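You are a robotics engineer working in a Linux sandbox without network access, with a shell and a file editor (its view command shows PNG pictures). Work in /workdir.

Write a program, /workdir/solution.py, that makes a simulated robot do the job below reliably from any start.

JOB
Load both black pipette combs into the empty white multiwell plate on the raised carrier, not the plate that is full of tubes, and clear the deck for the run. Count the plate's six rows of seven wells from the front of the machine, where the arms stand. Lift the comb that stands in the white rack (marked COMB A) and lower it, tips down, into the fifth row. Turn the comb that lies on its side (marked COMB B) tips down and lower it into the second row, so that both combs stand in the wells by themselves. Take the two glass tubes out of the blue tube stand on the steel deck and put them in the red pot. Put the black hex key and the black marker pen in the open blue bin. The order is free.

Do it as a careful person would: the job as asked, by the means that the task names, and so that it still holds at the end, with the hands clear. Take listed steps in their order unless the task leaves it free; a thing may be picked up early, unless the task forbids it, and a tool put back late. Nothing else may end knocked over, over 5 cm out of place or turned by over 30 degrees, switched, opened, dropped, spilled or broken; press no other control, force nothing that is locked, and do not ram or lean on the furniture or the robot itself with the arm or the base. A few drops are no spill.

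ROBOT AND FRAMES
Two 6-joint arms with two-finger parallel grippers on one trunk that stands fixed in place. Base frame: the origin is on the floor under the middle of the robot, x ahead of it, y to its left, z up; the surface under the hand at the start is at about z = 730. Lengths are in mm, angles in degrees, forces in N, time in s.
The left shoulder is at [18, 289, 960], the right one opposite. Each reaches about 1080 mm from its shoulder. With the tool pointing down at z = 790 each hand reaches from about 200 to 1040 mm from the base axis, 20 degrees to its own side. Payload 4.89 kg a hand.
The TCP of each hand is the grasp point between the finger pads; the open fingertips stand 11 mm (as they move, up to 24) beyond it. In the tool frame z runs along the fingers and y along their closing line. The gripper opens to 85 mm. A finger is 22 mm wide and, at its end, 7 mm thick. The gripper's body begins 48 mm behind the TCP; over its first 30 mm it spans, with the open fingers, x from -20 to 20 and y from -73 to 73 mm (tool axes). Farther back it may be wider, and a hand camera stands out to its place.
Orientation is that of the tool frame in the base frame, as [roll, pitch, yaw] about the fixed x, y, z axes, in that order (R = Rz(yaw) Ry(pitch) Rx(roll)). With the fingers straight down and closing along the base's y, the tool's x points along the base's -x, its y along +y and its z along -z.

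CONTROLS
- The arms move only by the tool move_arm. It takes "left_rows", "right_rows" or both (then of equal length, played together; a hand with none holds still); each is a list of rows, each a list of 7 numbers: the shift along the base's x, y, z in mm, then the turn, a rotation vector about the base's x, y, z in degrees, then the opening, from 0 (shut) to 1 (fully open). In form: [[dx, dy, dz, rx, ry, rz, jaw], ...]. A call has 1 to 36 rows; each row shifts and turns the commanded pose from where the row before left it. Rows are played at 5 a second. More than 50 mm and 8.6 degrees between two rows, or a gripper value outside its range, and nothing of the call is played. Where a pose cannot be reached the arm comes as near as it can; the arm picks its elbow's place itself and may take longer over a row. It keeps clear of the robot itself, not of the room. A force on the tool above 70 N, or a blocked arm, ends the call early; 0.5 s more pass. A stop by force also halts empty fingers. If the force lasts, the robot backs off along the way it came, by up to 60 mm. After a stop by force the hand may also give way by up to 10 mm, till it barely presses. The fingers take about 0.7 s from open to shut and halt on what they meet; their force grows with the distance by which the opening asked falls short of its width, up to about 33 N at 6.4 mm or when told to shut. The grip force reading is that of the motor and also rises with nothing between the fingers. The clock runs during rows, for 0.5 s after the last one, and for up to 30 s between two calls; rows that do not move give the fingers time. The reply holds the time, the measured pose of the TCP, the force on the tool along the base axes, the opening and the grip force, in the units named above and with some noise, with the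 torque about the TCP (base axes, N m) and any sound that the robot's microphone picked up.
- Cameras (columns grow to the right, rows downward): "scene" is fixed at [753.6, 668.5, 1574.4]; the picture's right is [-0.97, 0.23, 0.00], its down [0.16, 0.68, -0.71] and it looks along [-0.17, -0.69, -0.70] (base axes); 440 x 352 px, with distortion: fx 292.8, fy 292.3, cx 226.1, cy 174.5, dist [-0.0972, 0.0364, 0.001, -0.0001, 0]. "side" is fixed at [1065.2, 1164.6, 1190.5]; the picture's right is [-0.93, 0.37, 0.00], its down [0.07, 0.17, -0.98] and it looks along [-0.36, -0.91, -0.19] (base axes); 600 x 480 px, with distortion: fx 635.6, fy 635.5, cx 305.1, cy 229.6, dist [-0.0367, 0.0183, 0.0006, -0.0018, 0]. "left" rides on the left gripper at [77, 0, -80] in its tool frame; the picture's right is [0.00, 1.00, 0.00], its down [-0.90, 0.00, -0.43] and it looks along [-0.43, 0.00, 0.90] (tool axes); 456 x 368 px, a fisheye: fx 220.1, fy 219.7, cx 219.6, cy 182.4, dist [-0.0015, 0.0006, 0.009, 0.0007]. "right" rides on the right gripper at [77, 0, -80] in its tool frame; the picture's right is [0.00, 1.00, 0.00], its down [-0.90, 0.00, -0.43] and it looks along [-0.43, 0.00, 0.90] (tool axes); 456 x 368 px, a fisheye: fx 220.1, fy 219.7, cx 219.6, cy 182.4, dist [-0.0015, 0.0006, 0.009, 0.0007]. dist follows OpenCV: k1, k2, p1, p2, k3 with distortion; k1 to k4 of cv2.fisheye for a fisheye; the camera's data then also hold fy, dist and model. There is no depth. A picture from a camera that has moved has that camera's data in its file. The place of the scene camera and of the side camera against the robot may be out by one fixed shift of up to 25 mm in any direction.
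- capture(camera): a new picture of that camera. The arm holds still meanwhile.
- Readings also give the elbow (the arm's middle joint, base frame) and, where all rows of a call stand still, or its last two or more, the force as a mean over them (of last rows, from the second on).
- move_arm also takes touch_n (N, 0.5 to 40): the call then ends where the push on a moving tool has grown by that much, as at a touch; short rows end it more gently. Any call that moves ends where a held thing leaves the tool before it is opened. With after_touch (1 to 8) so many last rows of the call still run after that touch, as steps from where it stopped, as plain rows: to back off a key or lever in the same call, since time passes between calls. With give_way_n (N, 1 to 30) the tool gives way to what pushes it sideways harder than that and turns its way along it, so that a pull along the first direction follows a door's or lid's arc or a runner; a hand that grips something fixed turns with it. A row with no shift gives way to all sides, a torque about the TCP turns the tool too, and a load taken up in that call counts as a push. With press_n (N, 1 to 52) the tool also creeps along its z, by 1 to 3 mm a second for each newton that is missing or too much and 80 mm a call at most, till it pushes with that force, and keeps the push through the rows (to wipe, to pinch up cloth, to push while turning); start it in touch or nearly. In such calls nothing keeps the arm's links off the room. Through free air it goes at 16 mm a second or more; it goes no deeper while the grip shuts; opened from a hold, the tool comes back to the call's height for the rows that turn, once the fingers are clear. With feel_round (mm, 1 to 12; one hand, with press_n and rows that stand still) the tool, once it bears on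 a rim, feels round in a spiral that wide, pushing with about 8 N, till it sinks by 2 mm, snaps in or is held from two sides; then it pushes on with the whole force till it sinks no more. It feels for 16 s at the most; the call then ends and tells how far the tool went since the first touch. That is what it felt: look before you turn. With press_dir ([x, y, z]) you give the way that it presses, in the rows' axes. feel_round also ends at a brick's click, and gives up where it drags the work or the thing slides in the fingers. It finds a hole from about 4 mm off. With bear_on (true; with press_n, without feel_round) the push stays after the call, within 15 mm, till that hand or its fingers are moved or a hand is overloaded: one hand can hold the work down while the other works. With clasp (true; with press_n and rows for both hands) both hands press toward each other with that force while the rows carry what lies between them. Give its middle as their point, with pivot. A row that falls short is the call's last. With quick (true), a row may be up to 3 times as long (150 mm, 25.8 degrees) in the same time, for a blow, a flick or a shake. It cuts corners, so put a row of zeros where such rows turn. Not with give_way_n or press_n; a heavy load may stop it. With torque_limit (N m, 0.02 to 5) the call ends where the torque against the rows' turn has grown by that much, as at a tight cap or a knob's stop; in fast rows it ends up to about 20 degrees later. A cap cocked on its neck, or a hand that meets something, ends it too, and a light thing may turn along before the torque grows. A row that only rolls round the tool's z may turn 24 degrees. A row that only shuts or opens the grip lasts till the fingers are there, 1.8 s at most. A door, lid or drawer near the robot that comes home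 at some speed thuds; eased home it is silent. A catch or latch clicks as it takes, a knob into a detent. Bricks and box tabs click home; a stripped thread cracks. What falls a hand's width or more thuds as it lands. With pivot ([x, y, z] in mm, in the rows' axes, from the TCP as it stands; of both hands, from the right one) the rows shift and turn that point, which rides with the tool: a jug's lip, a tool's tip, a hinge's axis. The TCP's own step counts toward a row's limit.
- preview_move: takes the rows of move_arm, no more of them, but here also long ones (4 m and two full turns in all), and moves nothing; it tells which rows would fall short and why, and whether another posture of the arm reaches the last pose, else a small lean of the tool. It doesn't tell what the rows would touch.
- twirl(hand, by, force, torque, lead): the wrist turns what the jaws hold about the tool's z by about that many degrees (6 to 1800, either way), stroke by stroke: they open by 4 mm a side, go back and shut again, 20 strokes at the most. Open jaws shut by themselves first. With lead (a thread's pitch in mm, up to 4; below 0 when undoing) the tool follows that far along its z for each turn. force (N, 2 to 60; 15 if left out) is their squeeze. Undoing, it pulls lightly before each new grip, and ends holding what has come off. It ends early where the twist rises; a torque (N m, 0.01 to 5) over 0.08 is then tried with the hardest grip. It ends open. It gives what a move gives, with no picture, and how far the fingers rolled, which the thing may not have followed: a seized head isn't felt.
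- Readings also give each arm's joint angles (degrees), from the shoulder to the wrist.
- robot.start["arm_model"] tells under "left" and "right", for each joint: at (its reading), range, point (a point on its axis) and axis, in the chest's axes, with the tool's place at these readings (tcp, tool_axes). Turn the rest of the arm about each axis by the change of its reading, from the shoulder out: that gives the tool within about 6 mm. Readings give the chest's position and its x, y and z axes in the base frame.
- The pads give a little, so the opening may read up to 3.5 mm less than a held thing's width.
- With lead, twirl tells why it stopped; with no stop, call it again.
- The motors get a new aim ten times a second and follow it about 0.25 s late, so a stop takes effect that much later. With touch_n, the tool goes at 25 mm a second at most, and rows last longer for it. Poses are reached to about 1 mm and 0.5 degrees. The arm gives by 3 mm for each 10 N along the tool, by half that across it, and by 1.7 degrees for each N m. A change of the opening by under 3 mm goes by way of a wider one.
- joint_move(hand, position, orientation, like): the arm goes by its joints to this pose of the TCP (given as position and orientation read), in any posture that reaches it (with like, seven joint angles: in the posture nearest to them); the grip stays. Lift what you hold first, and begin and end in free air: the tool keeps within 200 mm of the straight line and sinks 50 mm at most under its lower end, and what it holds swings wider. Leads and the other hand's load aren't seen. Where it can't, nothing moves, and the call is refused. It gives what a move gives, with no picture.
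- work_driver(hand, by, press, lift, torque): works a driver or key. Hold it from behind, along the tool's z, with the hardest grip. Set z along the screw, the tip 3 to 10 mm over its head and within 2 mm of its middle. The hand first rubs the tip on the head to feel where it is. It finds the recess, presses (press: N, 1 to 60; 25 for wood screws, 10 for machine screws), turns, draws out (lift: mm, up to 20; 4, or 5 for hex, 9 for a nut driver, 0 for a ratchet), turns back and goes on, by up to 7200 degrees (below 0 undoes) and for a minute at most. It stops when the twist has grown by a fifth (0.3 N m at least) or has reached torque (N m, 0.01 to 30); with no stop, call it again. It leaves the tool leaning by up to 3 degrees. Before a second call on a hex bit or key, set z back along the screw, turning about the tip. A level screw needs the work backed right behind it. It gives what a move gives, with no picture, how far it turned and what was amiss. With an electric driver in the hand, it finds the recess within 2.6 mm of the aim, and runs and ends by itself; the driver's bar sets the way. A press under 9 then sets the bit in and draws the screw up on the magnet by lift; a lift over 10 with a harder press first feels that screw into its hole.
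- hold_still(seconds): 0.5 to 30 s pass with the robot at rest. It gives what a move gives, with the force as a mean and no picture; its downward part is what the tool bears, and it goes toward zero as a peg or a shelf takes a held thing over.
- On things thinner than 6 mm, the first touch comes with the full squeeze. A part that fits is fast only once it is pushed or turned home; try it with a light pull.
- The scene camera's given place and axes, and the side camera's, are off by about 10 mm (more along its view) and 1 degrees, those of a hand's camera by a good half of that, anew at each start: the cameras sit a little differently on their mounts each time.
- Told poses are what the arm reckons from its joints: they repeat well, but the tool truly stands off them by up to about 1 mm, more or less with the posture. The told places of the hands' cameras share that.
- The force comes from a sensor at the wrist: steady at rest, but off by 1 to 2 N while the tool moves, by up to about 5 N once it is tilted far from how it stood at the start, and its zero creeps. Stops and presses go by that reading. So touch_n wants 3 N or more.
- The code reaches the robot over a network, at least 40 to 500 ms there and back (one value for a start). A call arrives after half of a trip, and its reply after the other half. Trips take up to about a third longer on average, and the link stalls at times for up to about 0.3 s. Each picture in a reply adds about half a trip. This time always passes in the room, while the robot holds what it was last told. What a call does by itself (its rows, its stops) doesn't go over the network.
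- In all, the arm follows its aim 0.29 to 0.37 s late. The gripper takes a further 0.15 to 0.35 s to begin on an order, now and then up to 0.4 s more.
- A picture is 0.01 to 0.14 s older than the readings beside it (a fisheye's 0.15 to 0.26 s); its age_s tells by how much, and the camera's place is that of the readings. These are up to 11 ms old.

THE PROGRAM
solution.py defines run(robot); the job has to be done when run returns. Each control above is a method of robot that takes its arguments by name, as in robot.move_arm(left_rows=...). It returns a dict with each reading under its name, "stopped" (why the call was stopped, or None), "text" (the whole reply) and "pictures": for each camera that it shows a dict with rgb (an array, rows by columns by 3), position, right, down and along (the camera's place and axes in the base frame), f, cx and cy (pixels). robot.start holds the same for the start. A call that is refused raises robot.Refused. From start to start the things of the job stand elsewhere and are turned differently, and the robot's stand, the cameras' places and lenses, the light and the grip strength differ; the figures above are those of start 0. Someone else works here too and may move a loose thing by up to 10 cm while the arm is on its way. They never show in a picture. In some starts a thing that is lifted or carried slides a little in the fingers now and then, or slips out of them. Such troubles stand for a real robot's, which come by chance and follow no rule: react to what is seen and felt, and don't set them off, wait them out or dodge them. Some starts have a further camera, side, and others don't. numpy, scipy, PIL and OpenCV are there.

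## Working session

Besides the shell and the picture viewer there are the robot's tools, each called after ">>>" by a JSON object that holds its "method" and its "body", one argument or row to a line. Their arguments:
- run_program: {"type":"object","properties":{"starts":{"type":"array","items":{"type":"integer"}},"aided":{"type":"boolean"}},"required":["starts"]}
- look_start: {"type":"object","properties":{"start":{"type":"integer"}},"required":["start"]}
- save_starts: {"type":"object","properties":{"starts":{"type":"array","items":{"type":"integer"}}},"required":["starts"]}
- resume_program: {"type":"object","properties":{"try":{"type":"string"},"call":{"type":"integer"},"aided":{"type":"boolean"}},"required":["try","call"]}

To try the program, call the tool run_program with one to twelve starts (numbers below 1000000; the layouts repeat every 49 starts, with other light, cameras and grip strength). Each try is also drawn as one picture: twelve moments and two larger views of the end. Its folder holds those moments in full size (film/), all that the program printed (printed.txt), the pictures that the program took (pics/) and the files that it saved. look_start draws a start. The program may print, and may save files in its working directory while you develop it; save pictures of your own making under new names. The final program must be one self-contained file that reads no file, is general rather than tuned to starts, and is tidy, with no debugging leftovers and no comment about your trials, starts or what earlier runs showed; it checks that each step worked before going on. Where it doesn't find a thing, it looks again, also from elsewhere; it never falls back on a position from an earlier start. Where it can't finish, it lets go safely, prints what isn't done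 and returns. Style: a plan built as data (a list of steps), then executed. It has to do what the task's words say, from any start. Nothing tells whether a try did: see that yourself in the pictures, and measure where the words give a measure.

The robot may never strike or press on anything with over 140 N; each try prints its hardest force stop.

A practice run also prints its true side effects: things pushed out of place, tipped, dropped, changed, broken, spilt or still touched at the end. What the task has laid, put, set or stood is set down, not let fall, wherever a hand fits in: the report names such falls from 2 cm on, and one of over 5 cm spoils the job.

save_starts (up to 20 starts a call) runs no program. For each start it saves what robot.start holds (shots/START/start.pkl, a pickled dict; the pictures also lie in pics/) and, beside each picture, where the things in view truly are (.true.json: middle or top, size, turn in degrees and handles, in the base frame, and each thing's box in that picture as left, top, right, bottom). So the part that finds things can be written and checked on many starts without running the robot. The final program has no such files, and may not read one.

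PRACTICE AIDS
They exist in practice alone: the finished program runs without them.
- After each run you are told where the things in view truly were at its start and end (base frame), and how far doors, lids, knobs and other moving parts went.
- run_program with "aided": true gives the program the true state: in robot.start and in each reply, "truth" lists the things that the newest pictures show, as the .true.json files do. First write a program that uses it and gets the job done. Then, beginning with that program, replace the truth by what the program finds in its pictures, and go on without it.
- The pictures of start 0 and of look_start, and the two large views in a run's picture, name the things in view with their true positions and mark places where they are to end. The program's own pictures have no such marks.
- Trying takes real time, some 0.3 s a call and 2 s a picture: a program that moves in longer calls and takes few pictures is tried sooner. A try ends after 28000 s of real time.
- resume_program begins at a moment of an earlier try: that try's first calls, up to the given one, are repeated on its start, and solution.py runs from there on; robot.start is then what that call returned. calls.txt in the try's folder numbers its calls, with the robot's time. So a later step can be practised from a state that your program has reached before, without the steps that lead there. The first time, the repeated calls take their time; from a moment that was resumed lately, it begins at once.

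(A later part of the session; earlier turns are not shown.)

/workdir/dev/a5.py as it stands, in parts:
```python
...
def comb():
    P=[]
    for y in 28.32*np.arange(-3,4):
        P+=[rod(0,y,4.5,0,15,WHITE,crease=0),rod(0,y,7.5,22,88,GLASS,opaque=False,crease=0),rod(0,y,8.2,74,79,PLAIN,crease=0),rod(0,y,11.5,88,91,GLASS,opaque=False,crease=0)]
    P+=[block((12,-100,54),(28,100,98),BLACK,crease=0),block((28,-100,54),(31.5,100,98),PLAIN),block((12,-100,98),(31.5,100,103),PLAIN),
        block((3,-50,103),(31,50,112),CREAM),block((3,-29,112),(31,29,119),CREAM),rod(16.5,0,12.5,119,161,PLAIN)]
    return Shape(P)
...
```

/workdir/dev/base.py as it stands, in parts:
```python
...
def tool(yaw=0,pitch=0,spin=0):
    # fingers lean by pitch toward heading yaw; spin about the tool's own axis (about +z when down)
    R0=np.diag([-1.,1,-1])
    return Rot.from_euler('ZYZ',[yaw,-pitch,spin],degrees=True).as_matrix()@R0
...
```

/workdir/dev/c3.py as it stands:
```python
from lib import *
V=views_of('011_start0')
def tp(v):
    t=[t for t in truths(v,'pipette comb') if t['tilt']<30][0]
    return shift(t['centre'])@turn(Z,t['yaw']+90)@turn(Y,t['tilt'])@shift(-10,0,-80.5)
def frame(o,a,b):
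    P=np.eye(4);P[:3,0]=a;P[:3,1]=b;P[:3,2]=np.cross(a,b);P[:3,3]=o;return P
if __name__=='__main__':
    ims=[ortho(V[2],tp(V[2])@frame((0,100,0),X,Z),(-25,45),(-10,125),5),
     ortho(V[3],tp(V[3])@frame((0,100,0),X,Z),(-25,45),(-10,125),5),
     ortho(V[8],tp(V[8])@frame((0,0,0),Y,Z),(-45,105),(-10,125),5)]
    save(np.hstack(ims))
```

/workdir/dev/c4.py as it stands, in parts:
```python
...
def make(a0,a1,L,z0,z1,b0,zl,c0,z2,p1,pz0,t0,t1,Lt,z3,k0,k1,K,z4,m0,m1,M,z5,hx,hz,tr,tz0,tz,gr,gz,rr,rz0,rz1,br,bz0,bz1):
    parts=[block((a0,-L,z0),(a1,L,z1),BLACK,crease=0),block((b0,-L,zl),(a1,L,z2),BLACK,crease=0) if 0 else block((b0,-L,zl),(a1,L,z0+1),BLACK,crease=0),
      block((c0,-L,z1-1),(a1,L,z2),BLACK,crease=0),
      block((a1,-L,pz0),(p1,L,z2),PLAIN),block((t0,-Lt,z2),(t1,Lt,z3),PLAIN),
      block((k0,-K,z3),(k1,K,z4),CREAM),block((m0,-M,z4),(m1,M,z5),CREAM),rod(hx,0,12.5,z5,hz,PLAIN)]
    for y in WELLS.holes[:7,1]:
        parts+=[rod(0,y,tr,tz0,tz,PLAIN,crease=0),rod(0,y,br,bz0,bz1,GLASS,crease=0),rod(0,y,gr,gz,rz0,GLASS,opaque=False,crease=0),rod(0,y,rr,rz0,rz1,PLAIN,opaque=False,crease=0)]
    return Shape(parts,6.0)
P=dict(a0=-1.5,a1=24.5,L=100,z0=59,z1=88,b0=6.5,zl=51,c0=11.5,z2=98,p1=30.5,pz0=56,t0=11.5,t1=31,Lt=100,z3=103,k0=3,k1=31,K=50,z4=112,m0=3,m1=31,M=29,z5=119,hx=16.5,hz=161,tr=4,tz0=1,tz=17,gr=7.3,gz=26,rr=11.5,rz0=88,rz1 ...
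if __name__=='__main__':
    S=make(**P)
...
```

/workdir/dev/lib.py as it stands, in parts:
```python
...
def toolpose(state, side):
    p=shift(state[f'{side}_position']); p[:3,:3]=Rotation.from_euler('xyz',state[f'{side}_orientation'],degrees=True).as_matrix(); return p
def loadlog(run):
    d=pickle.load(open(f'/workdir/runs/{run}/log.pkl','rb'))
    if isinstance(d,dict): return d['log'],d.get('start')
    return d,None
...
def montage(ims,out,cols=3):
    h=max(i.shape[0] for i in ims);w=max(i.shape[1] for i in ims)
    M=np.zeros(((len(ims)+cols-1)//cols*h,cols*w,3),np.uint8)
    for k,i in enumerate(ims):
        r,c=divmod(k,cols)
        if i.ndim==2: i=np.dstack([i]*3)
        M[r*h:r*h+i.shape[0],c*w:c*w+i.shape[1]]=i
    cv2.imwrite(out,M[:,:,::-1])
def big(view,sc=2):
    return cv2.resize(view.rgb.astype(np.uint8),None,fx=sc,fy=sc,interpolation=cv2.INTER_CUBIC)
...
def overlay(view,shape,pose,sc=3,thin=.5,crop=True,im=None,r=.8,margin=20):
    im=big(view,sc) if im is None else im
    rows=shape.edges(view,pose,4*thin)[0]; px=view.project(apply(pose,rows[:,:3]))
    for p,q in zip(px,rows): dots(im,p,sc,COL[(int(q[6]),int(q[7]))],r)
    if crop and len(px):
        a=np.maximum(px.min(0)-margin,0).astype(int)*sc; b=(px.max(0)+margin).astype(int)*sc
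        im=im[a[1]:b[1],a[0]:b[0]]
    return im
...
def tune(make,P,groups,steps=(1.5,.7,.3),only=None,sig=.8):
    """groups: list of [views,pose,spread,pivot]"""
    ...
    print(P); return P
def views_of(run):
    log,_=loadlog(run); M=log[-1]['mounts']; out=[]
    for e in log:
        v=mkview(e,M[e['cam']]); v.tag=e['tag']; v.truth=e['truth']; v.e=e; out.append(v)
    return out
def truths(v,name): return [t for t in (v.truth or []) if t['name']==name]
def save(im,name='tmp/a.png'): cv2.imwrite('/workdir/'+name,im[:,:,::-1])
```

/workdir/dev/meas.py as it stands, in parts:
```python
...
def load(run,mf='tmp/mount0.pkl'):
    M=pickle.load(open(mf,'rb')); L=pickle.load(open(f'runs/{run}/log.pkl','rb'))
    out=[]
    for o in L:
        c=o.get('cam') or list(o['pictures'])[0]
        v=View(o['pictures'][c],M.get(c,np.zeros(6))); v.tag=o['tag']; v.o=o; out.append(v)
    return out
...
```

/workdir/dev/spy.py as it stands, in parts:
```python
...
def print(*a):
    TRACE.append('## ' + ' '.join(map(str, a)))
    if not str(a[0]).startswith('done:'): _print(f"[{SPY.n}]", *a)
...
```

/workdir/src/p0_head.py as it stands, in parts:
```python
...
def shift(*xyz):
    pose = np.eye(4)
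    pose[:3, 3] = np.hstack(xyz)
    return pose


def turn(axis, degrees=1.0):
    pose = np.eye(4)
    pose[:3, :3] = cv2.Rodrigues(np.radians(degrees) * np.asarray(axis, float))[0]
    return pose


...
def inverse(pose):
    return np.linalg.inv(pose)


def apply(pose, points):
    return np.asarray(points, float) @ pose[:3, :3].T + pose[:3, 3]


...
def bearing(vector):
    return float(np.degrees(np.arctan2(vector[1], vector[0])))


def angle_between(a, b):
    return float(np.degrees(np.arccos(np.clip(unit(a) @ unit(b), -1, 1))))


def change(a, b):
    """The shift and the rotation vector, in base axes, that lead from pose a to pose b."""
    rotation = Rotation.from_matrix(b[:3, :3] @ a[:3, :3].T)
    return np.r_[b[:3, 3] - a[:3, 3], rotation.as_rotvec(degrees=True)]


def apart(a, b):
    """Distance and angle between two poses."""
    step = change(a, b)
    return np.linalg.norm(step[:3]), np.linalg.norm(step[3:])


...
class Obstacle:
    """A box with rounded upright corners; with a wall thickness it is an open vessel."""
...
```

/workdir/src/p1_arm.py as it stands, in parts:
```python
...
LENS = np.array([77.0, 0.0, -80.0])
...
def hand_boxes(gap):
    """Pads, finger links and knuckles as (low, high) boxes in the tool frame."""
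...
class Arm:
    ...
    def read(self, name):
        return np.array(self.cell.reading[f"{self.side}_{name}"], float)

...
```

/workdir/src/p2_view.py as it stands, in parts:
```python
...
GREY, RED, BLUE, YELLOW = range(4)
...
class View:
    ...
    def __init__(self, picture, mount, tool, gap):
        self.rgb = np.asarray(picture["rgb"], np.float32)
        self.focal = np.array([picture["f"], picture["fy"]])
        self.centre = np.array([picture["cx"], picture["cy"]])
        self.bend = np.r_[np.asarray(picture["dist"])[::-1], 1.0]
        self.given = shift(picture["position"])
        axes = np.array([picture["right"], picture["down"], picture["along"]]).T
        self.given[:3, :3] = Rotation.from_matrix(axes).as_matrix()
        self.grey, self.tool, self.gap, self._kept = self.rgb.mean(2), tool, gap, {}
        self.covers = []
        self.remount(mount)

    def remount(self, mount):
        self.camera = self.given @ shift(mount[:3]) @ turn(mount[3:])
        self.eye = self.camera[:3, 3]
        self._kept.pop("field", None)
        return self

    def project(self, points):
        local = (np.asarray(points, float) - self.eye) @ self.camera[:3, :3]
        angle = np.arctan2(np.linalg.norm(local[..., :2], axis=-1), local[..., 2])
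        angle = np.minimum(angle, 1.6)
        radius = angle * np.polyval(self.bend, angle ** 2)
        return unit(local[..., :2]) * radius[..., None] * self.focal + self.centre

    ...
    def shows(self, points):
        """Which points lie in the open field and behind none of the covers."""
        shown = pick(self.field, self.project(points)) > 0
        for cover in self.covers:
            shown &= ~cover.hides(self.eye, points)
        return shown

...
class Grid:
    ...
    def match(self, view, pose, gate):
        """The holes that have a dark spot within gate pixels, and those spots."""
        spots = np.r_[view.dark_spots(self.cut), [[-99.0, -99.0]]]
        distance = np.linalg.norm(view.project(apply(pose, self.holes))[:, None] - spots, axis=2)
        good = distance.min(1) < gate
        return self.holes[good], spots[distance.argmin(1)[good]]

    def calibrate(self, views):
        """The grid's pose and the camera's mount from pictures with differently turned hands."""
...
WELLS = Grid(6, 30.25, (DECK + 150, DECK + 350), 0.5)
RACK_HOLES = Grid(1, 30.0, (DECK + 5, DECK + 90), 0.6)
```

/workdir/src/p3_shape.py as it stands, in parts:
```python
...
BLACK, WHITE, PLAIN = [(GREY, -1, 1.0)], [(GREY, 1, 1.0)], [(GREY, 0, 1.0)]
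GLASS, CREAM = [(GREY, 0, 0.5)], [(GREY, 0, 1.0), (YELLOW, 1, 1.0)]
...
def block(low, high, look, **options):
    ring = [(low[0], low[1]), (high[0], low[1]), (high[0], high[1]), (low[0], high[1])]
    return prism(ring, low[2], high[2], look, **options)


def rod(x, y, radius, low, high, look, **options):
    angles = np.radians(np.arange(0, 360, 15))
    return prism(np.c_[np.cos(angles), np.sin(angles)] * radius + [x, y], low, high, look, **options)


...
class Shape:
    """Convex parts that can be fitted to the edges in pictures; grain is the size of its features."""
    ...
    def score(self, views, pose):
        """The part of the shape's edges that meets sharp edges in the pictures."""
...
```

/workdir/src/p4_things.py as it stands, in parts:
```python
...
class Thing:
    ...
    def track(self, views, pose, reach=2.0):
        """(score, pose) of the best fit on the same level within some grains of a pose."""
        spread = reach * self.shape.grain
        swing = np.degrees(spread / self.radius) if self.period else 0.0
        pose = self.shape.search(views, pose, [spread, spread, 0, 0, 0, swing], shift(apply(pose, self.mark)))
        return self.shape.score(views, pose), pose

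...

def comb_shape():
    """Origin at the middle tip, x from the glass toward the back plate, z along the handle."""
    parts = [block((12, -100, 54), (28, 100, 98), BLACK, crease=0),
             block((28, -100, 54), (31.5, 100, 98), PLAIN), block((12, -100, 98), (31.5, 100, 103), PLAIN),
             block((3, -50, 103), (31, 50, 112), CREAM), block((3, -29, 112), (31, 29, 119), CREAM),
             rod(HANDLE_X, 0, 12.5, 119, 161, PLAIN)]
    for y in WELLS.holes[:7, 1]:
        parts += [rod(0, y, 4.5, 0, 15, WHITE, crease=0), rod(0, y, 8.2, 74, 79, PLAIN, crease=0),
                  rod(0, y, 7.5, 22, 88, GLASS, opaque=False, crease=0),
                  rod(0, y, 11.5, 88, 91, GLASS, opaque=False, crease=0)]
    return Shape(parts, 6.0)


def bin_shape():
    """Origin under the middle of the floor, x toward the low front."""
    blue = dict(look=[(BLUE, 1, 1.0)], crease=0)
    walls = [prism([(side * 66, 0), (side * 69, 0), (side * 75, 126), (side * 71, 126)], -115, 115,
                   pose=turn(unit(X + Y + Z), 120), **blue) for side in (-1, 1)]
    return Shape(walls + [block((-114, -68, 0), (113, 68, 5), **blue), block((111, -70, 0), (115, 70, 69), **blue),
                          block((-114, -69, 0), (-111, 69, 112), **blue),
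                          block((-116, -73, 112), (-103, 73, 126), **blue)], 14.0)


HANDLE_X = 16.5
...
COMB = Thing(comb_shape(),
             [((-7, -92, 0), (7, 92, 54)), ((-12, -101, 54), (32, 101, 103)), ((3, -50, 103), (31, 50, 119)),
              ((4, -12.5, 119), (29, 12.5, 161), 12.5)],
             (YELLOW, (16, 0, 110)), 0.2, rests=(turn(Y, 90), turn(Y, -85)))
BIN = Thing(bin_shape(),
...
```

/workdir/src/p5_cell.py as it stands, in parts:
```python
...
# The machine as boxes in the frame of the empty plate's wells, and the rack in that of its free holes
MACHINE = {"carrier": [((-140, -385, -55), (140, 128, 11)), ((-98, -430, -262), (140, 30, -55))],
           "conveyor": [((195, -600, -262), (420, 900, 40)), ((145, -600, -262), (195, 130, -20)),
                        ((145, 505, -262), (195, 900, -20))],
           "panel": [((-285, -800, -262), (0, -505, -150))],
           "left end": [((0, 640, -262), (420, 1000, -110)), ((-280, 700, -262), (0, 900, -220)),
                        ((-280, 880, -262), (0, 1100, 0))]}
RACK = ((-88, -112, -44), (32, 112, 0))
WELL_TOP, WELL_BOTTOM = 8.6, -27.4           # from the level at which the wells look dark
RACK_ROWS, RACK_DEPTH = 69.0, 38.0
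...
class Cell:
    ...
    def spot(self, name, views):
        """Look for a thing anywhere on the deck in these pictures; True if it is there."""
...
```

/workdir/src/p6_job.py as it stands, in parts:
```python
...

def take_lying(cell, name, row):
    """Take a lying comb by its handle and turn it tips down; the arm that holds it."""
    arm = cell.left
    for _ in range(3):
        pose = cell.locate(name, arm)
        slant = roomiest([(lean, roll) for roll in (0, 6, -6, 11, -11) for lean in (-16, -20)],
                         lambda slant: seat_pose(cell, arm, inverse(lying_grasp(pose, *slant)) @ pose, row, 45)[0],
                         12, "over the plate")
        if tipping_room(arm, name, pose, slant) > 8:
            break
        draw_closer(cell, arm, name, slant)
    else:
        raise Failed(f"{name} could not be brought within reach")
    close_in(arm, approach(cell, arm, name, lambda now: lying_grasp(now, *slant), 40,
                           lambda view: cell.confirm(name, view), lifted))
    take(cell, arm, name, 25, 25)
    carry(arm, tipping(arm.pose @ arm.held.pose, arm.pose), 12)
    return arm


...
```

```bash
cd /workdir && cat > dev/c8.py <<'EOF'
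from lib import *
for run in('009_start0','009_start3'):
    log,st=loadlog(run); V=views_of(run)
    for s in('left','right'):
        W=[v for v in V if v.e['cam']==s]
        A=np.vstack([np.c_[v.tool[:3,:3],np.eye(3)] for v in W]); b=np.concatenate([v.given[:3,3]-v.tool[:3,3] for v in W])
        x=np.linalg.lstsq(A,b,rcond=None)[0]; r=(b-A@x).reshape(-1,3); print(run,s,x,r.std(0))
        print('  start',st['pictures'][s]['position'],st[s+'_position'],st[s+'_orientation'],apply(inverse(toolpose(st,s)),st['pictures'][s]['position']))
V=views_of('009_start3')
for v in V[:22]: print(v.e['cam'][0],apply(inverse(v.tool),v.given[:3,3]),(v.given[:3,3]-apply(v.tool,LENS)),v.tool[:3,2],v.e['pic']['age_s'])
import json
for n in range(6):
    st=pickle.load(open(f'shots/{n}/start.pkl','rb')); print(n,[apply(inverse(toolpose(st,s)),st['pictures'][s]['position']) for s in('left','right')])
EOF
python3 dev/c8.py
```

```text
009_start0 left [ 76.91   0.   -79.9    0.07   1.5    0.54] [0.13 0.12 0.16]
  start [ 371.1  156.9 1303.1] [448.1, 155.6, 1222.6] [179.9, 0.0, -180.0] [ 77.     1.44 -80.5 ]
009_start0 right [ 76.93   0.03 -79.96  -0.21   1.44   1.96] [0.15 0.15 0.14]
  start [ 400.8 -290.7 1298.2] [478.0, -292.1, 1216.1] [179.9, 0.0, 179.9] [ 77.2    1.41 -82.1 ]
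009_start3 left [ 76.88   0.04 -80.04   0.75  -0.99   0.37] [0.2  0.16 0.14]
  start [ 309.2   44.5 1353.8] [385.4, 45.6, 1273.4] [-179.9, 0.0, 179.9] [ 76.2   -1.37 -80.4 ]
009_start3 right [ 76.89  -0.02 -79.83   0.99  -0.86   1.93] [0.15 0.16 0.16]
  start [ 488.6 -443.8 1295.7] [564.3, -443.0, 1214.0] [180.0, 0.0, -180.0] [ 75.7  -0.8 -81.7]
r [ 77.44   1.47 -81.15] [ 0.93 -0.62  1.56] [ 0.34  0.   -0.94] 0.215
r [ 77.22   2.06 -81.13] [ 1.23 -1.14  1.65] [ 0.34 -0.01 -0.94] 0.209
r [ 76.94   2.15 -80.9 ] [ 0.98 -1.06  1.83] [ 0.43 -0.25 -0.87] 0.203
r [ 75.67   1.34 -81.4 ] [ 0.98 -1.22  1.75] [ 0.43  0.25 -0.87] 0.213
r [ 78.76   0.37 -80.84] [ 0.78 -0.84  1.61] [ 0.25 -0.43 -0.87] 0.212
r [ 78.2   -1.81 -81.17] [ 1.14 -0.85  2.01] [ 0.5  -0.   -0.87] 0.212
r [ 78.47  -0.17 -81.46] [ 0.81 -0.82  1.73] [ 0.26  0.   -0.97] 0.201
r [ 78.08   0.09 -81.95] [ 0.98 -0.56  1.92] [-0.    0.49 -0.87] 0.227
l [ 76.57  -1.   -80.44] [ 0.52 -0.99  0.34] [-0.21 -0.   -0.98] 0.23
l [ 75.91   0.95 -80.11] [ 0.81 -1.09  0.5 ] [ 0.42  0.   -0.91] 0.229
l [ 77.65   1.11 -80.12] [ 0.65 -0.9   0.66] [-0.   -0.5  -0.86] 0.224
l [ 77.69   0.18 -80.75] [ 0.54 -0.69  0.55] [-0.5   0.   -0.87] 0.248
l [ 76.19  -0.92 -80.62] [ 0.99 -0.92  0.27] [-0.38 -0.01 -0.93] 0.223
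l [ 76.27   1.02 -80.64] [ 0.77 -1.14  0.3 ] [-0.5  -0.   -0.87] 0.231
l [ 76.93   1.15 -80.83] [ 0.95 -1.05  0.15] [-0.35  0.35 -0.87] 0.242
l [ 77.92  -0.8  -80.06] [ 0.7  -0.91  0.39] [ 0.42  0.   -0.91] 0.219
l [ 75.74  -0.75 -80.37] [ 1.06 -1.02  0.37] [-0.  0. -1.] 0.246
r [ 76.02  -0.76 -81.57] [ 0.96 -0.78  1.57] [ 0.  0. -1.] 0.217
r [ 76.46  -1.19 -81.84] [ 1.15 -0.63  1.83] [-0. -0. -1.] 0.207
r [ 76.24  -1.02 -81.83] [ 1.13 -0.58  1.83] [ 0.  0. -1.] 0.206
r [ 77.05  -1.28 -81.37] [ 1.01 -0.8   1.37] [ 0.  0. -1.] 0.197
r [ 76.36  -1.16 -81.63] [ 1.15 -0.66  1.63] [-0.   -0.01 -1.  ] 0.223
0 [array([ 77.  ,   1.44, -80.5 ]), array([ 77.2 ,   1.41, -82.1 ])]
1 [array([ 76.2,  -0.8, -80.1]), array([ 76.2,  -0.7, -81.6])]
2 [array([ 77.9 ,  -0.34, -80.3 ]), array([ 77.6,  -0.4, -81. ])]
3 [array([ 76.2 ,  -1.37, -80.4 ]), array([ 75.7,  -0.8, -81.7])]
4 [array([ 78.2,   0.1, -80.3]), array([ 78.3,   0. , -81.7])]
5 [array([ 78.2 ,   0.36, -80.5 ]), array([ 78.3,   0.1, -81.8])]
```

```bash
cd /workdir && python3 - <<'EOF'
import re
p='src/p2_view.py'; s=open(p).read()
s=s.replace('self.given = shift(picture["position"])','self.given = shift(apply(tool, LENS))')
open(p,'w').write(s)
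p='dev/lib.py'; s=open(p).read()
s=s.replace("""    log,_=loadlog(run); M=log[-1]['mounts']; out=[]
""","""    log,_=loadlog(run); M=M or log[-1]['mounts']; out=[]
""").replace("def views_of(run):","def views_of(run,M=None):")
open(p,'w').write(s)
EOF
cat > dev/c9.py <<'EOF'
from lib import *
for run in('009_start0','009_start3'):
    V=views_of(run)
    for g,k in((WELLS,'find_plate/_cal'),(RACK_HOLES,'find_rack/_cal')):
        W=[v for v in V if v.tag.startswith(k)]
        p,m=g.calibrate(W); print(run,p[:3,3],round(bearing(p[:3,0]),2),m)
        for v in W:
            h,s=g.match(v.remount(m),p,1.5); r=v.project(apply(p,h))-s
            print('    ',len(h),r.mean(0),r.std(0),round(np.linalg.norm(v.eye-p[:3,3])))
    print([ (t['name'],t.get('top')) for t in V[0].truth if 'row' in t['name']])
EOF
python3 dev/c9.py; grep -n "ERR" runs/009_start3/trace.txt | grep "note" | cut -c1-150 | sed 's/z\[.*\] ERR/ERR/' | head -20
```

```text
009_start0 [ 880.42 -183.7   988.86] -0.16 [ 3.87  5.3  16.85 -0.24  0.23  0.18]
     42 [ 0.17 -0.04] [0.11 0.12] 282
     42 [-0.11  0.15] [0.13 0.12] 232
     40 [0.1  0.04] [0.15 0.13] 234
     42 [-0.03 -0.07] [0.13 0.14] 236
     41 [-0.12  0.02] [0.14 0.12] 230
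     39 [ 0.06 -0.04] [0.15 0.13] 234
     42 [-0.01  0.  ] [0.13 0.13] 231
     39 [-0.06 -0.08] [0.22 0.13] 231
009_start0 [702.16 339.97 773.24] -0.22 [ 5.19  1.3   9.72 -0.06  0.71  0.27]
     7 [0.17 0.15] [0.11 0.12] 368
     7 [-0.01  0.06] [0.06 0.12] 262
     7 [-0.12 -0.12] [0.18 0.07] 261
     7 [ 0.08 -0.07] [0.11 0.31] 265
     7 [-0.02 -0.02] [0.05 0.05] 298
     7 [ 0.03 -0.11] [0.11 0.25] 255
     7 [-0.12  0.16] [0.09 0.11] 258
     7 [ 0.   -0.14] [0.1  0.16] 260
[('left plate fifth row', [926.0, -183.0, 964.0]), ('left plate second row', [836.0, -183.0, 964.0])]
009_start3 [ 881.38 -233.48  987.17] 0.01 [ 5.04  5.49 -7.83 -0.11 -0.02 -0.45]
     41 [0.03 0.  ] [0.11 0.09] 311
     42 [ 0.11 -0.03] [0.14 0.12] 232
     41 [-0.1  -0.05] [0.27 0.12] 232
     42 [0.04 0.02] [0.14 0.13] 233
     39 [-0.03  0.09] [0.12 0.15] 231
     42 [-0.05 -0.08] [0.14 0.16] 228
     42 [ 0.1  -0.01] [0.13 0.12] 231
     39 [-0.09  0.06] [0.14 0.13] 227
009_start3 [704.24 288.46 774.18] 0.0 [-0.31  2.92  4.79 -0.36  0.6  -0.16]
     7 [ 0.13 -0.04] [0.1  0.09] 377
     7 [-0.2  -0.02] [0.06 0.15] 260
     7 [ 0.17 -0.08] [0.13 0.1 ] 259
     7 [-0.09  0.02] [0.09 0.12] 261
     7 [0.12 0.2 ] [0.08 0.07] 300
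     6 [-0.11  0.19] [0.05 0.13] 258
     7 [-0.02 -0.12] [0.09 0.09] 261
     7 [ 0.01 -0.12] [0.05 0.16] 261
[('left plate fifth row', [926.0, -233.0, 964.0]), ('left plate second row', [835.0, -233.0, 964.0])]
50:      note: comb A [634.8, 287.2, 737.9] yaw-0.0 ERR[2.5, -2.9, 2.1] tyaw-90.0 tilt5/5.5 dyaw-0.0 H[2.7, -3.0, 1.7] cpu0.0
62:      note: bin [454.9, 126.4, 730.0] yaw-61.1 ERR[0.9, -0.6, 0.5] tyaw29.0 tilt0/0.0 cpu0.0
64:      note: pot [455.9, -598.7, 730.0] yaw0.0 ERR[-0.1, -1.7, 0.0] tyaw-160.0 tilt0/0.0 cpu0.0
68:      note: pen [392.2, -181.3, 730.0] yaw153.2 ERR[1.2, -2.3, 0.0] tyaw154.0 tilt0/0.0 cpu0.0
70:      note: key [577.1, -225.1, 730.0] yaw20.9 ERR[1.5, -1.6, 0.5] tyaw21.0 tilt0/0.0 cpu0.0
85:      note: tube [651.3, -361.8, 741.0] yaw-0.1 ERR[1.7, -2.2, -1.0] tyaw-90.0 tilt3/2.0 cpu0.0
89:      note: tube [651.3, -362.1, 741.1] yaw-0.1 ERR[1.7, -1.8, -1.0] tyaw-90.0 tilt3/2.9 cpu0.0
101:      note: pot [457.7, -598.8, 730.0] yaw0.0 ERR[1.7, -1.8, -0.0] tyaw-160.0 tilt0/0.0 cpu0.0
108:      note: tube [467.1, -599.2, 731.9] yaw-30.1 ERR[2.5, 0.8, -115.4] tyaw-119.0 tilt6/6.8 cpu0.0
125:      note: tube [651.5, -290.1, 741.1] yaw-0.1 ERR[1.9, -2.0, -0.9] tyaw-90.0 tilt3/2.7 cpu0.0
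129:      note: tube [651.4, -290.2, 741.1] yaw-0.1 ERR[1.9, -1.8, -0.9] tyaw-90.0 tilt3/3.1 cpu0.0
141:      note: pot [458.4, -598.4, 730.0] yaw0.0 ERR[2.4, -1.4, 0.0] tyaw-160.0 tilt0/0.0 cpu0.0
148:      note: tube [449.5, -598.0, 733.2] yaw-30.1 ERR[-36.0, -0.1, 0.9] tyaw-102.0 tilt18/6.8 cpu0.0
155:      note: key [576.6, -224.5, 730.0] yaw20.9 ERR[1.1, -1.0, 0.5] tyaw21.0 tilt0/0.0 cpu0.0
159:      note: key [576.0, -224.2, 730.0] yaw20.5 ERR[0.6, -0.7, 0.5] tyaw21.0 tilt0/0.0 cpu0.0
176:      note: key [575.3, -220.9, 730.0] yaw19.3 ERR[1.2, -1.2, 0.5] tyaw20.0 tilt0/0.0 cpu0.0
180:      note: key [574.8, -220.1, 730.0] yaw19.9 ERR[0.5, -0.5, 0.5] tyaw20.0 tilt0/0.0 cpu0.0
197:      note: key [576.3, -221.4, 730.0] yaw20.5 ERR[0.9, -0.9, 0.5] tyaw20.0 tilt0/0.0 cpu0.0
201:      note: key [576.9, -221.7, 730.0] yaw20.3 ERR[1.5, -1.2, 0.5] tyaw20.0 tilt0/0.0 cpu0.0
218:      note: pen [391.8, -181.7, 730.0] yaw153.3 ERR[0.8, -2.7, 0.0] tyaw154.0 tilt0/0.0 cpu0.0
```

```bash
cd /workdir && cat >> dev/lib.py <<'EOF'
def recal(run):
    V=views_of(run); M={}; G={}
    for g,k,s in((WELLS,'find_plate/_cal','right'),(RACK_HOLES,'find_rack/_cal','left')):
        G[s],M[s]=g.calibrate([v for v in V if v.tag.startswith(k)])
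    V=views_of(run,M); return V,M,G
def comb_true(t):
    return shift(t['centre'])@turn(Z,t['yaw']+90)@turn(Y,t['tilt'])@shift(-10,0,-80.5)
EOF
cat > dev/c10.py <<'EOF'
from c4 import *
V0,M0,G0=recal('009_start0'); V3,M3,G3=recal('009_start3'); H=views_of('011_start0',M0)
def cb(v,lying=False): return comb_true([t for t in truths(v,'pipette comb') if (t['tilt']>60)==lying][0])
groups=[]
for i in(2,3,4,7,8):
    v=H[i]; R=toolpose(v.e['state'],'right'); v.covers=[Obstacle(R,np.minimum(l,h),np.maximum(l,h)) for l,h in hand_boxes(25)]
    groups.append([[v],cb(v),np.array([2,2,2,.7,.7,.7]),(10,0,80)])
for v in [H[0],H[1],H[6],H[10],V0[46],V0[60]]+[v for v in V3 if 'measure' in v.tag][:2]:
    groups.append([[v],cb(v),np.array([2,2,2,.7,.7,.7]),(10,0,80)])
for V,G in((V0,G0),(V3,G3)):
    A=[v for v in V if v.tag.startswith('find_rack')]; B=[v for v in V if 'take_standing/app' in v.tag][:1]
    for v in A+B: v.covers=[Obstacle(G['left'],*RACK)]
    groups.append([A[1::2]+[A[-1]],cb(A[0]),np.array([2,2,2,.5,.7,.5]),(10,0,80)])
    groups.append([B,cb(B[0]),np.array([2,2,2,.5,.7,.5]),(10,0,80)])
    B=[v for v in V if 'take_lying' in v.tag][:1]
    groups.append([B,cb(B[0],True),np.array([2,2,2,.5,.7,.5]),(10,0,80)])
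T=[g[1].copy() for g in groups]
def report(P):
    S=make(**P)
    for g,t in zip(groups,T):
        print(g[0][0].e['cam'][0],g[0][0].tag[-22:],round(S.score(g[0],g[1]),2),change(np.eye(4),inverse(t)@g[1]).round(1),apply(inverse(t)@g[1],(10,0,80)).round(1)-(10,0,80))
if __name__=='__main__':
    P.update(k0=2,z3=104,z4=110.5,m0=2.5,m1=30)
    P=tune(make,P,groups,steps=(1.5,.8,.4))
    report(P); pickle.dump((P,[g[1] for g in groups]),open('tmp/comb.pkl','wb'))
EOF
time python3 dev/c10.py
```

```text
1.5 0.351
0.8 0.377
0.4 0.393
{'a0': 0.0, 'a1': 24.9, 'L': 100, 'z0': 59.4, 'z1': 86.8, 'b0': 8.1, 'zl': 51, 'c0': 11.5, 'z2': 98.8, 'p1': 30.1, 'pz0': 59.0, 't0': 11.5, 't1': 30.3, 'Lt': 100, 'z3': 104, 'k0': 3.5, 'k1': 30.6, 'K': 51.5, 'z4': 112.0, 'm0': 4.0, 'm1': 31.5, 'M': 29, 'z5': 119.3, 'hx': 16.5, 'hz': 159.5, 'tr': 4, 'tz0': 0.6, 'tz': 14.8, 'gr': 7.3, 'gz': 24.1, 'rr': 11.5, 'rz0': 89.1, 'rz1': 90.5, 'br': 8.2, 'bz0': 74.8, 'bz1': 79.7}
l body 0.46 [-1.7 -0.5  0.8 -0.1  0.1 -0.2] [-1.6 -0.4  0.8]
l body 0.45 [-1.6  0.4 -0.4 -0.   0.2 -0.3] [-1.4  0.4 -0.4]
l body 0.56 [-2.1  0.3  0.8 -0.2  0.4 -0.4] [-1.6  0.4  0.7]
l body 0.43 [ 0.7  1.7  0.6 -0.2 -0.2 -0.1] [0.3 1.9 0.6]
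l body 0.54 [ 0.3  1.1  2.3 -0.1  0.2  0.2] [0.6 1.3 2.3]
r body 0.51 [ 0.5 -1.   2.2  0.  -0.4 -0.3] [ 0.  -1.1  2.2]
r body 0.52 [-0.  -0.4  1.8  0.1  0.   0.1] [ 0.  -0.5  1.8]
r body 0.51 [-0.5  0.3  2.9 -0.3 -0.2 -0.4] [-0.7  0.6  2.9]
r body 0.53 [ 0.3 -0.3  1.8  0.1 -0.  -0.3] [ 0.3 -0.5  1.8]
r seat/measure_held_comb 0.39 [ 0.5  0.9  1.5  1.5 -0.7 -0.2] [-0.5 -1.2  1.6]
r seat/measure_held_comb 0.48 [ 1.7 -2.3  2.2 -0.9 -0.9 -0.1] [ 0.4 -1.1  2.4]
r seat/measure_held_comb 0.53 [ 0.   0.3  0.9 -0.2 -0.3 -0.1] [-0.4  0.6  0.9]
r seat/measure_held_comb 0.51 [ 0.   0.5  1.1 -0.2  0.2 -0.3] [0.3 0.7 1. ]
l find_rack/_calibrate 0.4 [-0.2  0.1  0.9 -0.  -0.1 -0.2] [-0.3  0.1  0.9]
r take_standing/approach 0.56 [ 0.5 -0.8  2.8 -0.  -0.1 -0.1] [ 0.4 -0.8  2.8]
l e_lying/locate/look_at 0.55 [-0.5  0.7 -0.9  0.2  0.2  0.1] [-0.3  0.4 -0.9]
l find_rack/_calibrate 0.32 [ 2.  -1.5  2.2 -0.  -0.3 -0.1] [ 1.6 -1.5  2.2]
r take_standing/approach 0.55 [ 0.9 -0.6  1.2 -0.2 -0.2 -0. ] [ 0.5 -0.4  1.3]
l e_lying/locate/look_at 0.48 [-1.6 -1.3  0.6 -0.1  0.2 -0.1] [-1.3 -1.1  0.6]
real	1m10.019s
user	1m9.345s
sys	0m0.840s
```

```bash
cd /workdir && cat > dev/c11.py <<'EOF'
from c10 import *
P,poses=pickle.load(open('tmp/comb.pkl','rb')); S=make(**P)
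a=overlay(groups[6][0][0],S,poses[6],2,crop=False,r=.7)[:420,:760]
b=overlay(groups[15][0][0],S,poses[15],4,r=.7,margin=8,thin=.6)
H=max(a.shape[0],b.shape[0]); im=np.zeros((H,a.shape[1]+b.shape[1],3),np.uint8); im[:a.shape[0],:a.shape[1]]=a; im[:b.shape[0],a.shape[1]:]=b; save(im)
EOF
python3 dev/c11.py
```

```text
(no output)
```

View /workdir/tmp/a.png

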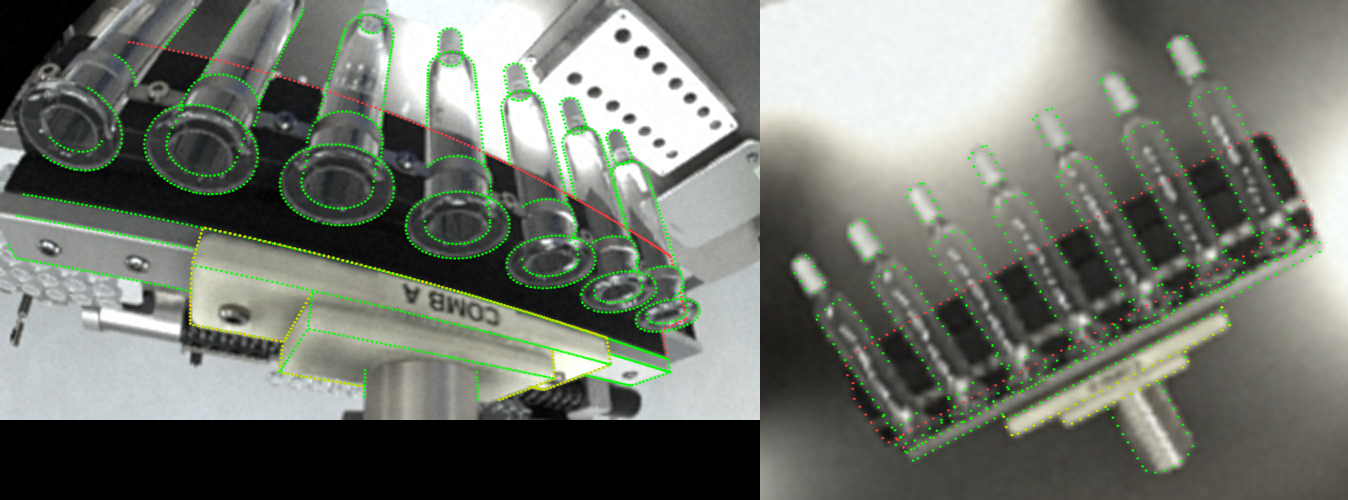

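```bash
cd /workdir && python3 - <<'EOF'
p='src/p4_things.py'; s=open(p).read()
a=s.index('def comb_shape():'); b=s.index('def bin_shape():')
s=s[:a]+'''def pipette(y=0.0):
    """The parts of one glass tube that stands on its white tip."""
    return [rod(0, y, 4, 1.8, 16.3, PLAIN, crease=0), rod(0, y, 7.3, 25.6, 90.6, GLASS, opaque=False, crease=0),
            rod(0, y, 11.5, 90.6, 92, PLAIN, opaque=False, crease=0)]


def comb_shape():
    """Origin at the middle tip, x from the glass toward the back plate, z along the handle."""
    parts = [block((0, -100, 61), (25, 100, 88.3), BLACK, crease=0),
             block((8, -100, 52.5), (25, 100, 62), BLACK, crease=0),
             block((11.5, -100, 87), (25, 100, 100.3), BLACK, crease=0),
             block((25, -100, 60.5), (30.2, 100, 100.3), PLAIN), block((11.5, -100, 100.3), (30.2, 100, 105.5), PLAIN),
             block((3.5, -51.5, 105.5), (30.6, 51.5, 113.5), CREAM), block((4, -29, 113.5), (31, 29, 120.8), CREAM),
             rod(HANDLE_X, 0, 12.5, 120.8, 161, PLAIN)]
    for y in WELLS.holes[:7, 1]:
        parts += pipette(y) + [rod(0, y, 8.2, 76.3, 81.2, GLASS, crease=0)]
    return Shape(parts, 6.0)


'''+s[b:]
s=s.replace('''[((-7, -92, 0), (7, 92, 54)), ((-12, -101, 54), (32, 101, 103)), ((3, -50, 103), (31, 50, 119)),
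              ((4, -12.5, 119), (29, 12.5, 161), 12.5)],
             (YELLOW, (16, 0, 110)), 0.2,''','''[((-7, -92, 0), (7, 92, 52)), ((-12, -101, 52), (31, 101, 105)), ((3, -52, 105), (31, 52, 121)),
              ((4, -12.5, 121), (29, 12.5, 161), 12.5)],
             (GREY, (14, 14, 58)), 0.28,''')
open(p,'w').write(s)
p='src/p5_cell.py'; s=open(p).read()
s=s.replace('''MACHINE = {"carrier": [((-140, -385, -55), (140, 128, 11)), ((-98, -430, -262), (140, 30, -55))],
           "conveyor": [((195, -600, -262), (420, 900, 40)), ((145, -600, -262), (195, 130, -20)),
                        ((145, 505, -262), (195, 900, -20))],
           "panel": [((-285, -800, -262), (0, -505, -150))],
           "left end": [((0, 640, -262), (420, 1000, -110)), ((-280, 700, -262), (0, 900, -220)),
                        ((-280, 880, -262), (0, 1100, 0))]}''','''MACHINE = {"carrier": [((-140, -385, -52), (140, 128, 14)), ((-98, -430, -260), (140, 30, -52))],
           "conveyor": [((195, -600, -260), (420, 900, 43)), ((145, -600, -260), (195, 130, -17)),
                        ((145, 505, -260), (195, 900, -17))],
           "panel": [((-285, -800, -260), (0, -505, -147))],
           "left end": [((0, 640, -260), (420, 1000, -107)), ((-280, 700, -260), (0, 900, -217)),
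                        ((-280, 880, -260), (0, 1100, 3))]}''')
s=s.replace("WELL_TOP, WELL_BOTTOM = 8.6, -27.4 ","WELL_TOP, WELL_BOTTOM = 12.0, -24.0 ")
open(p,'w').write(s)
EOF
cat > dev/d1.py <<'EOF'
from lib import *
V0,M0,G0=recal('009_start0'); V3,M3,G3=recal('009_start3')
for V in(V0,V3):
  for i,v in enumerate(V):
    if 'take_lying' in v.tag and i<(75 if V is V0 else 62):
        t=[t for t in truths(v,'pipette comb') if t['tilt']>60]
        if not t: continue
        T=comb_true(t[0]); t0=time.time()
        s,p=COMB.spot([v],lambda q:(q[:,0]>200)&(np.hypot(q[:,0],q[:,1])<1150))
        print(i,v.shows(apply(T,[COMB.middle]))[0],round(angle_between(v.eye-T[:3,3],Z)),'true',round(COMB.track([v],T,.5)[0],2),'found',round(s,2),None if p is None else np.round(apart(p,T),1),round(time.time()-t0,1))
montage([big(V0[i],1) for i in(21,22,23,24,25,33)],'tmp/b.png')
EOF
python3 dev/d1.py
```

```text
63 True 11 true 0.55 found 0.55 [2.3 0.2] 13.2
64 True 42 true 0.5 found 0.5 [1.7 0.1] 19.2
65 True 41 true 0.54 found 0.54 [3.2 0. ] 14.8
66 False 57 true 0.0 found 0.35 [315.4 179.3] 15.5
67 True 52 true 0.55 found 0.34 [270.  175.1] 13.1
68 False 65 true 0.28 found 0.19 [961.4   7.9] 10.5
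69 False 58 true 0.0 found 0.27 [425.2 175. ] 10.9
70 False 47 true 0.0 found 0.26 [528.8 119.5] 12.7
71 True 52 true 0.55 found 0.31 [27.4 13.7] 10.5
72 True 61 true 0.42 found 0.19 [915.4 178.2] 11.6
73 True 34 true 0.51 found 0.52 [2.  0.4] 13.9
74 True 11 true 0.54 found 0.55 [2.2 0.2] 12.6
47 True 18 true 0.46 found 0.45 [2.5 0.9] 12.8
48 True 44 true 0.45 found 0.46 [3.3 0.2] 13.4
49 True 44 true 0.46 found 0.46 [4.5 0.3] 11.4
50 False 58 true 0.0 found 0.21 [553.  177.2] 11.3
51 False 52 true 0.39 found 0.22 [264.3 172.4] 11.5
52 False 62 true 0.18 found 0.2 [877.7 175. ] 9.4
53 False 56 true 0.0 found 0.24 [426.6  65.8] 8.0
54 False 43 true 0.15 found 0.23 [506.4  85. ] 14.6
55 True 51 true 0.53 found 0.53 [2.4 0. ] 10.8
56 True 58 true 0.42 found 0.23 [474.7 179.6] 10.4
57 True 34 true 0.51 found 0.51 [1.9 0.9] 11.3
58 True 18 true 0.46 found 0.46 [1.5 0.3] 9.7
59 True 44 true 0.45 found 0.45 [3.4 0.2] 10.5
60 True 44 true 0.45 found 0.45 [4.5 0.4] 10.2
61 False 58 true 0.0 found 0.21 [536.8 177.2] 9.1
```

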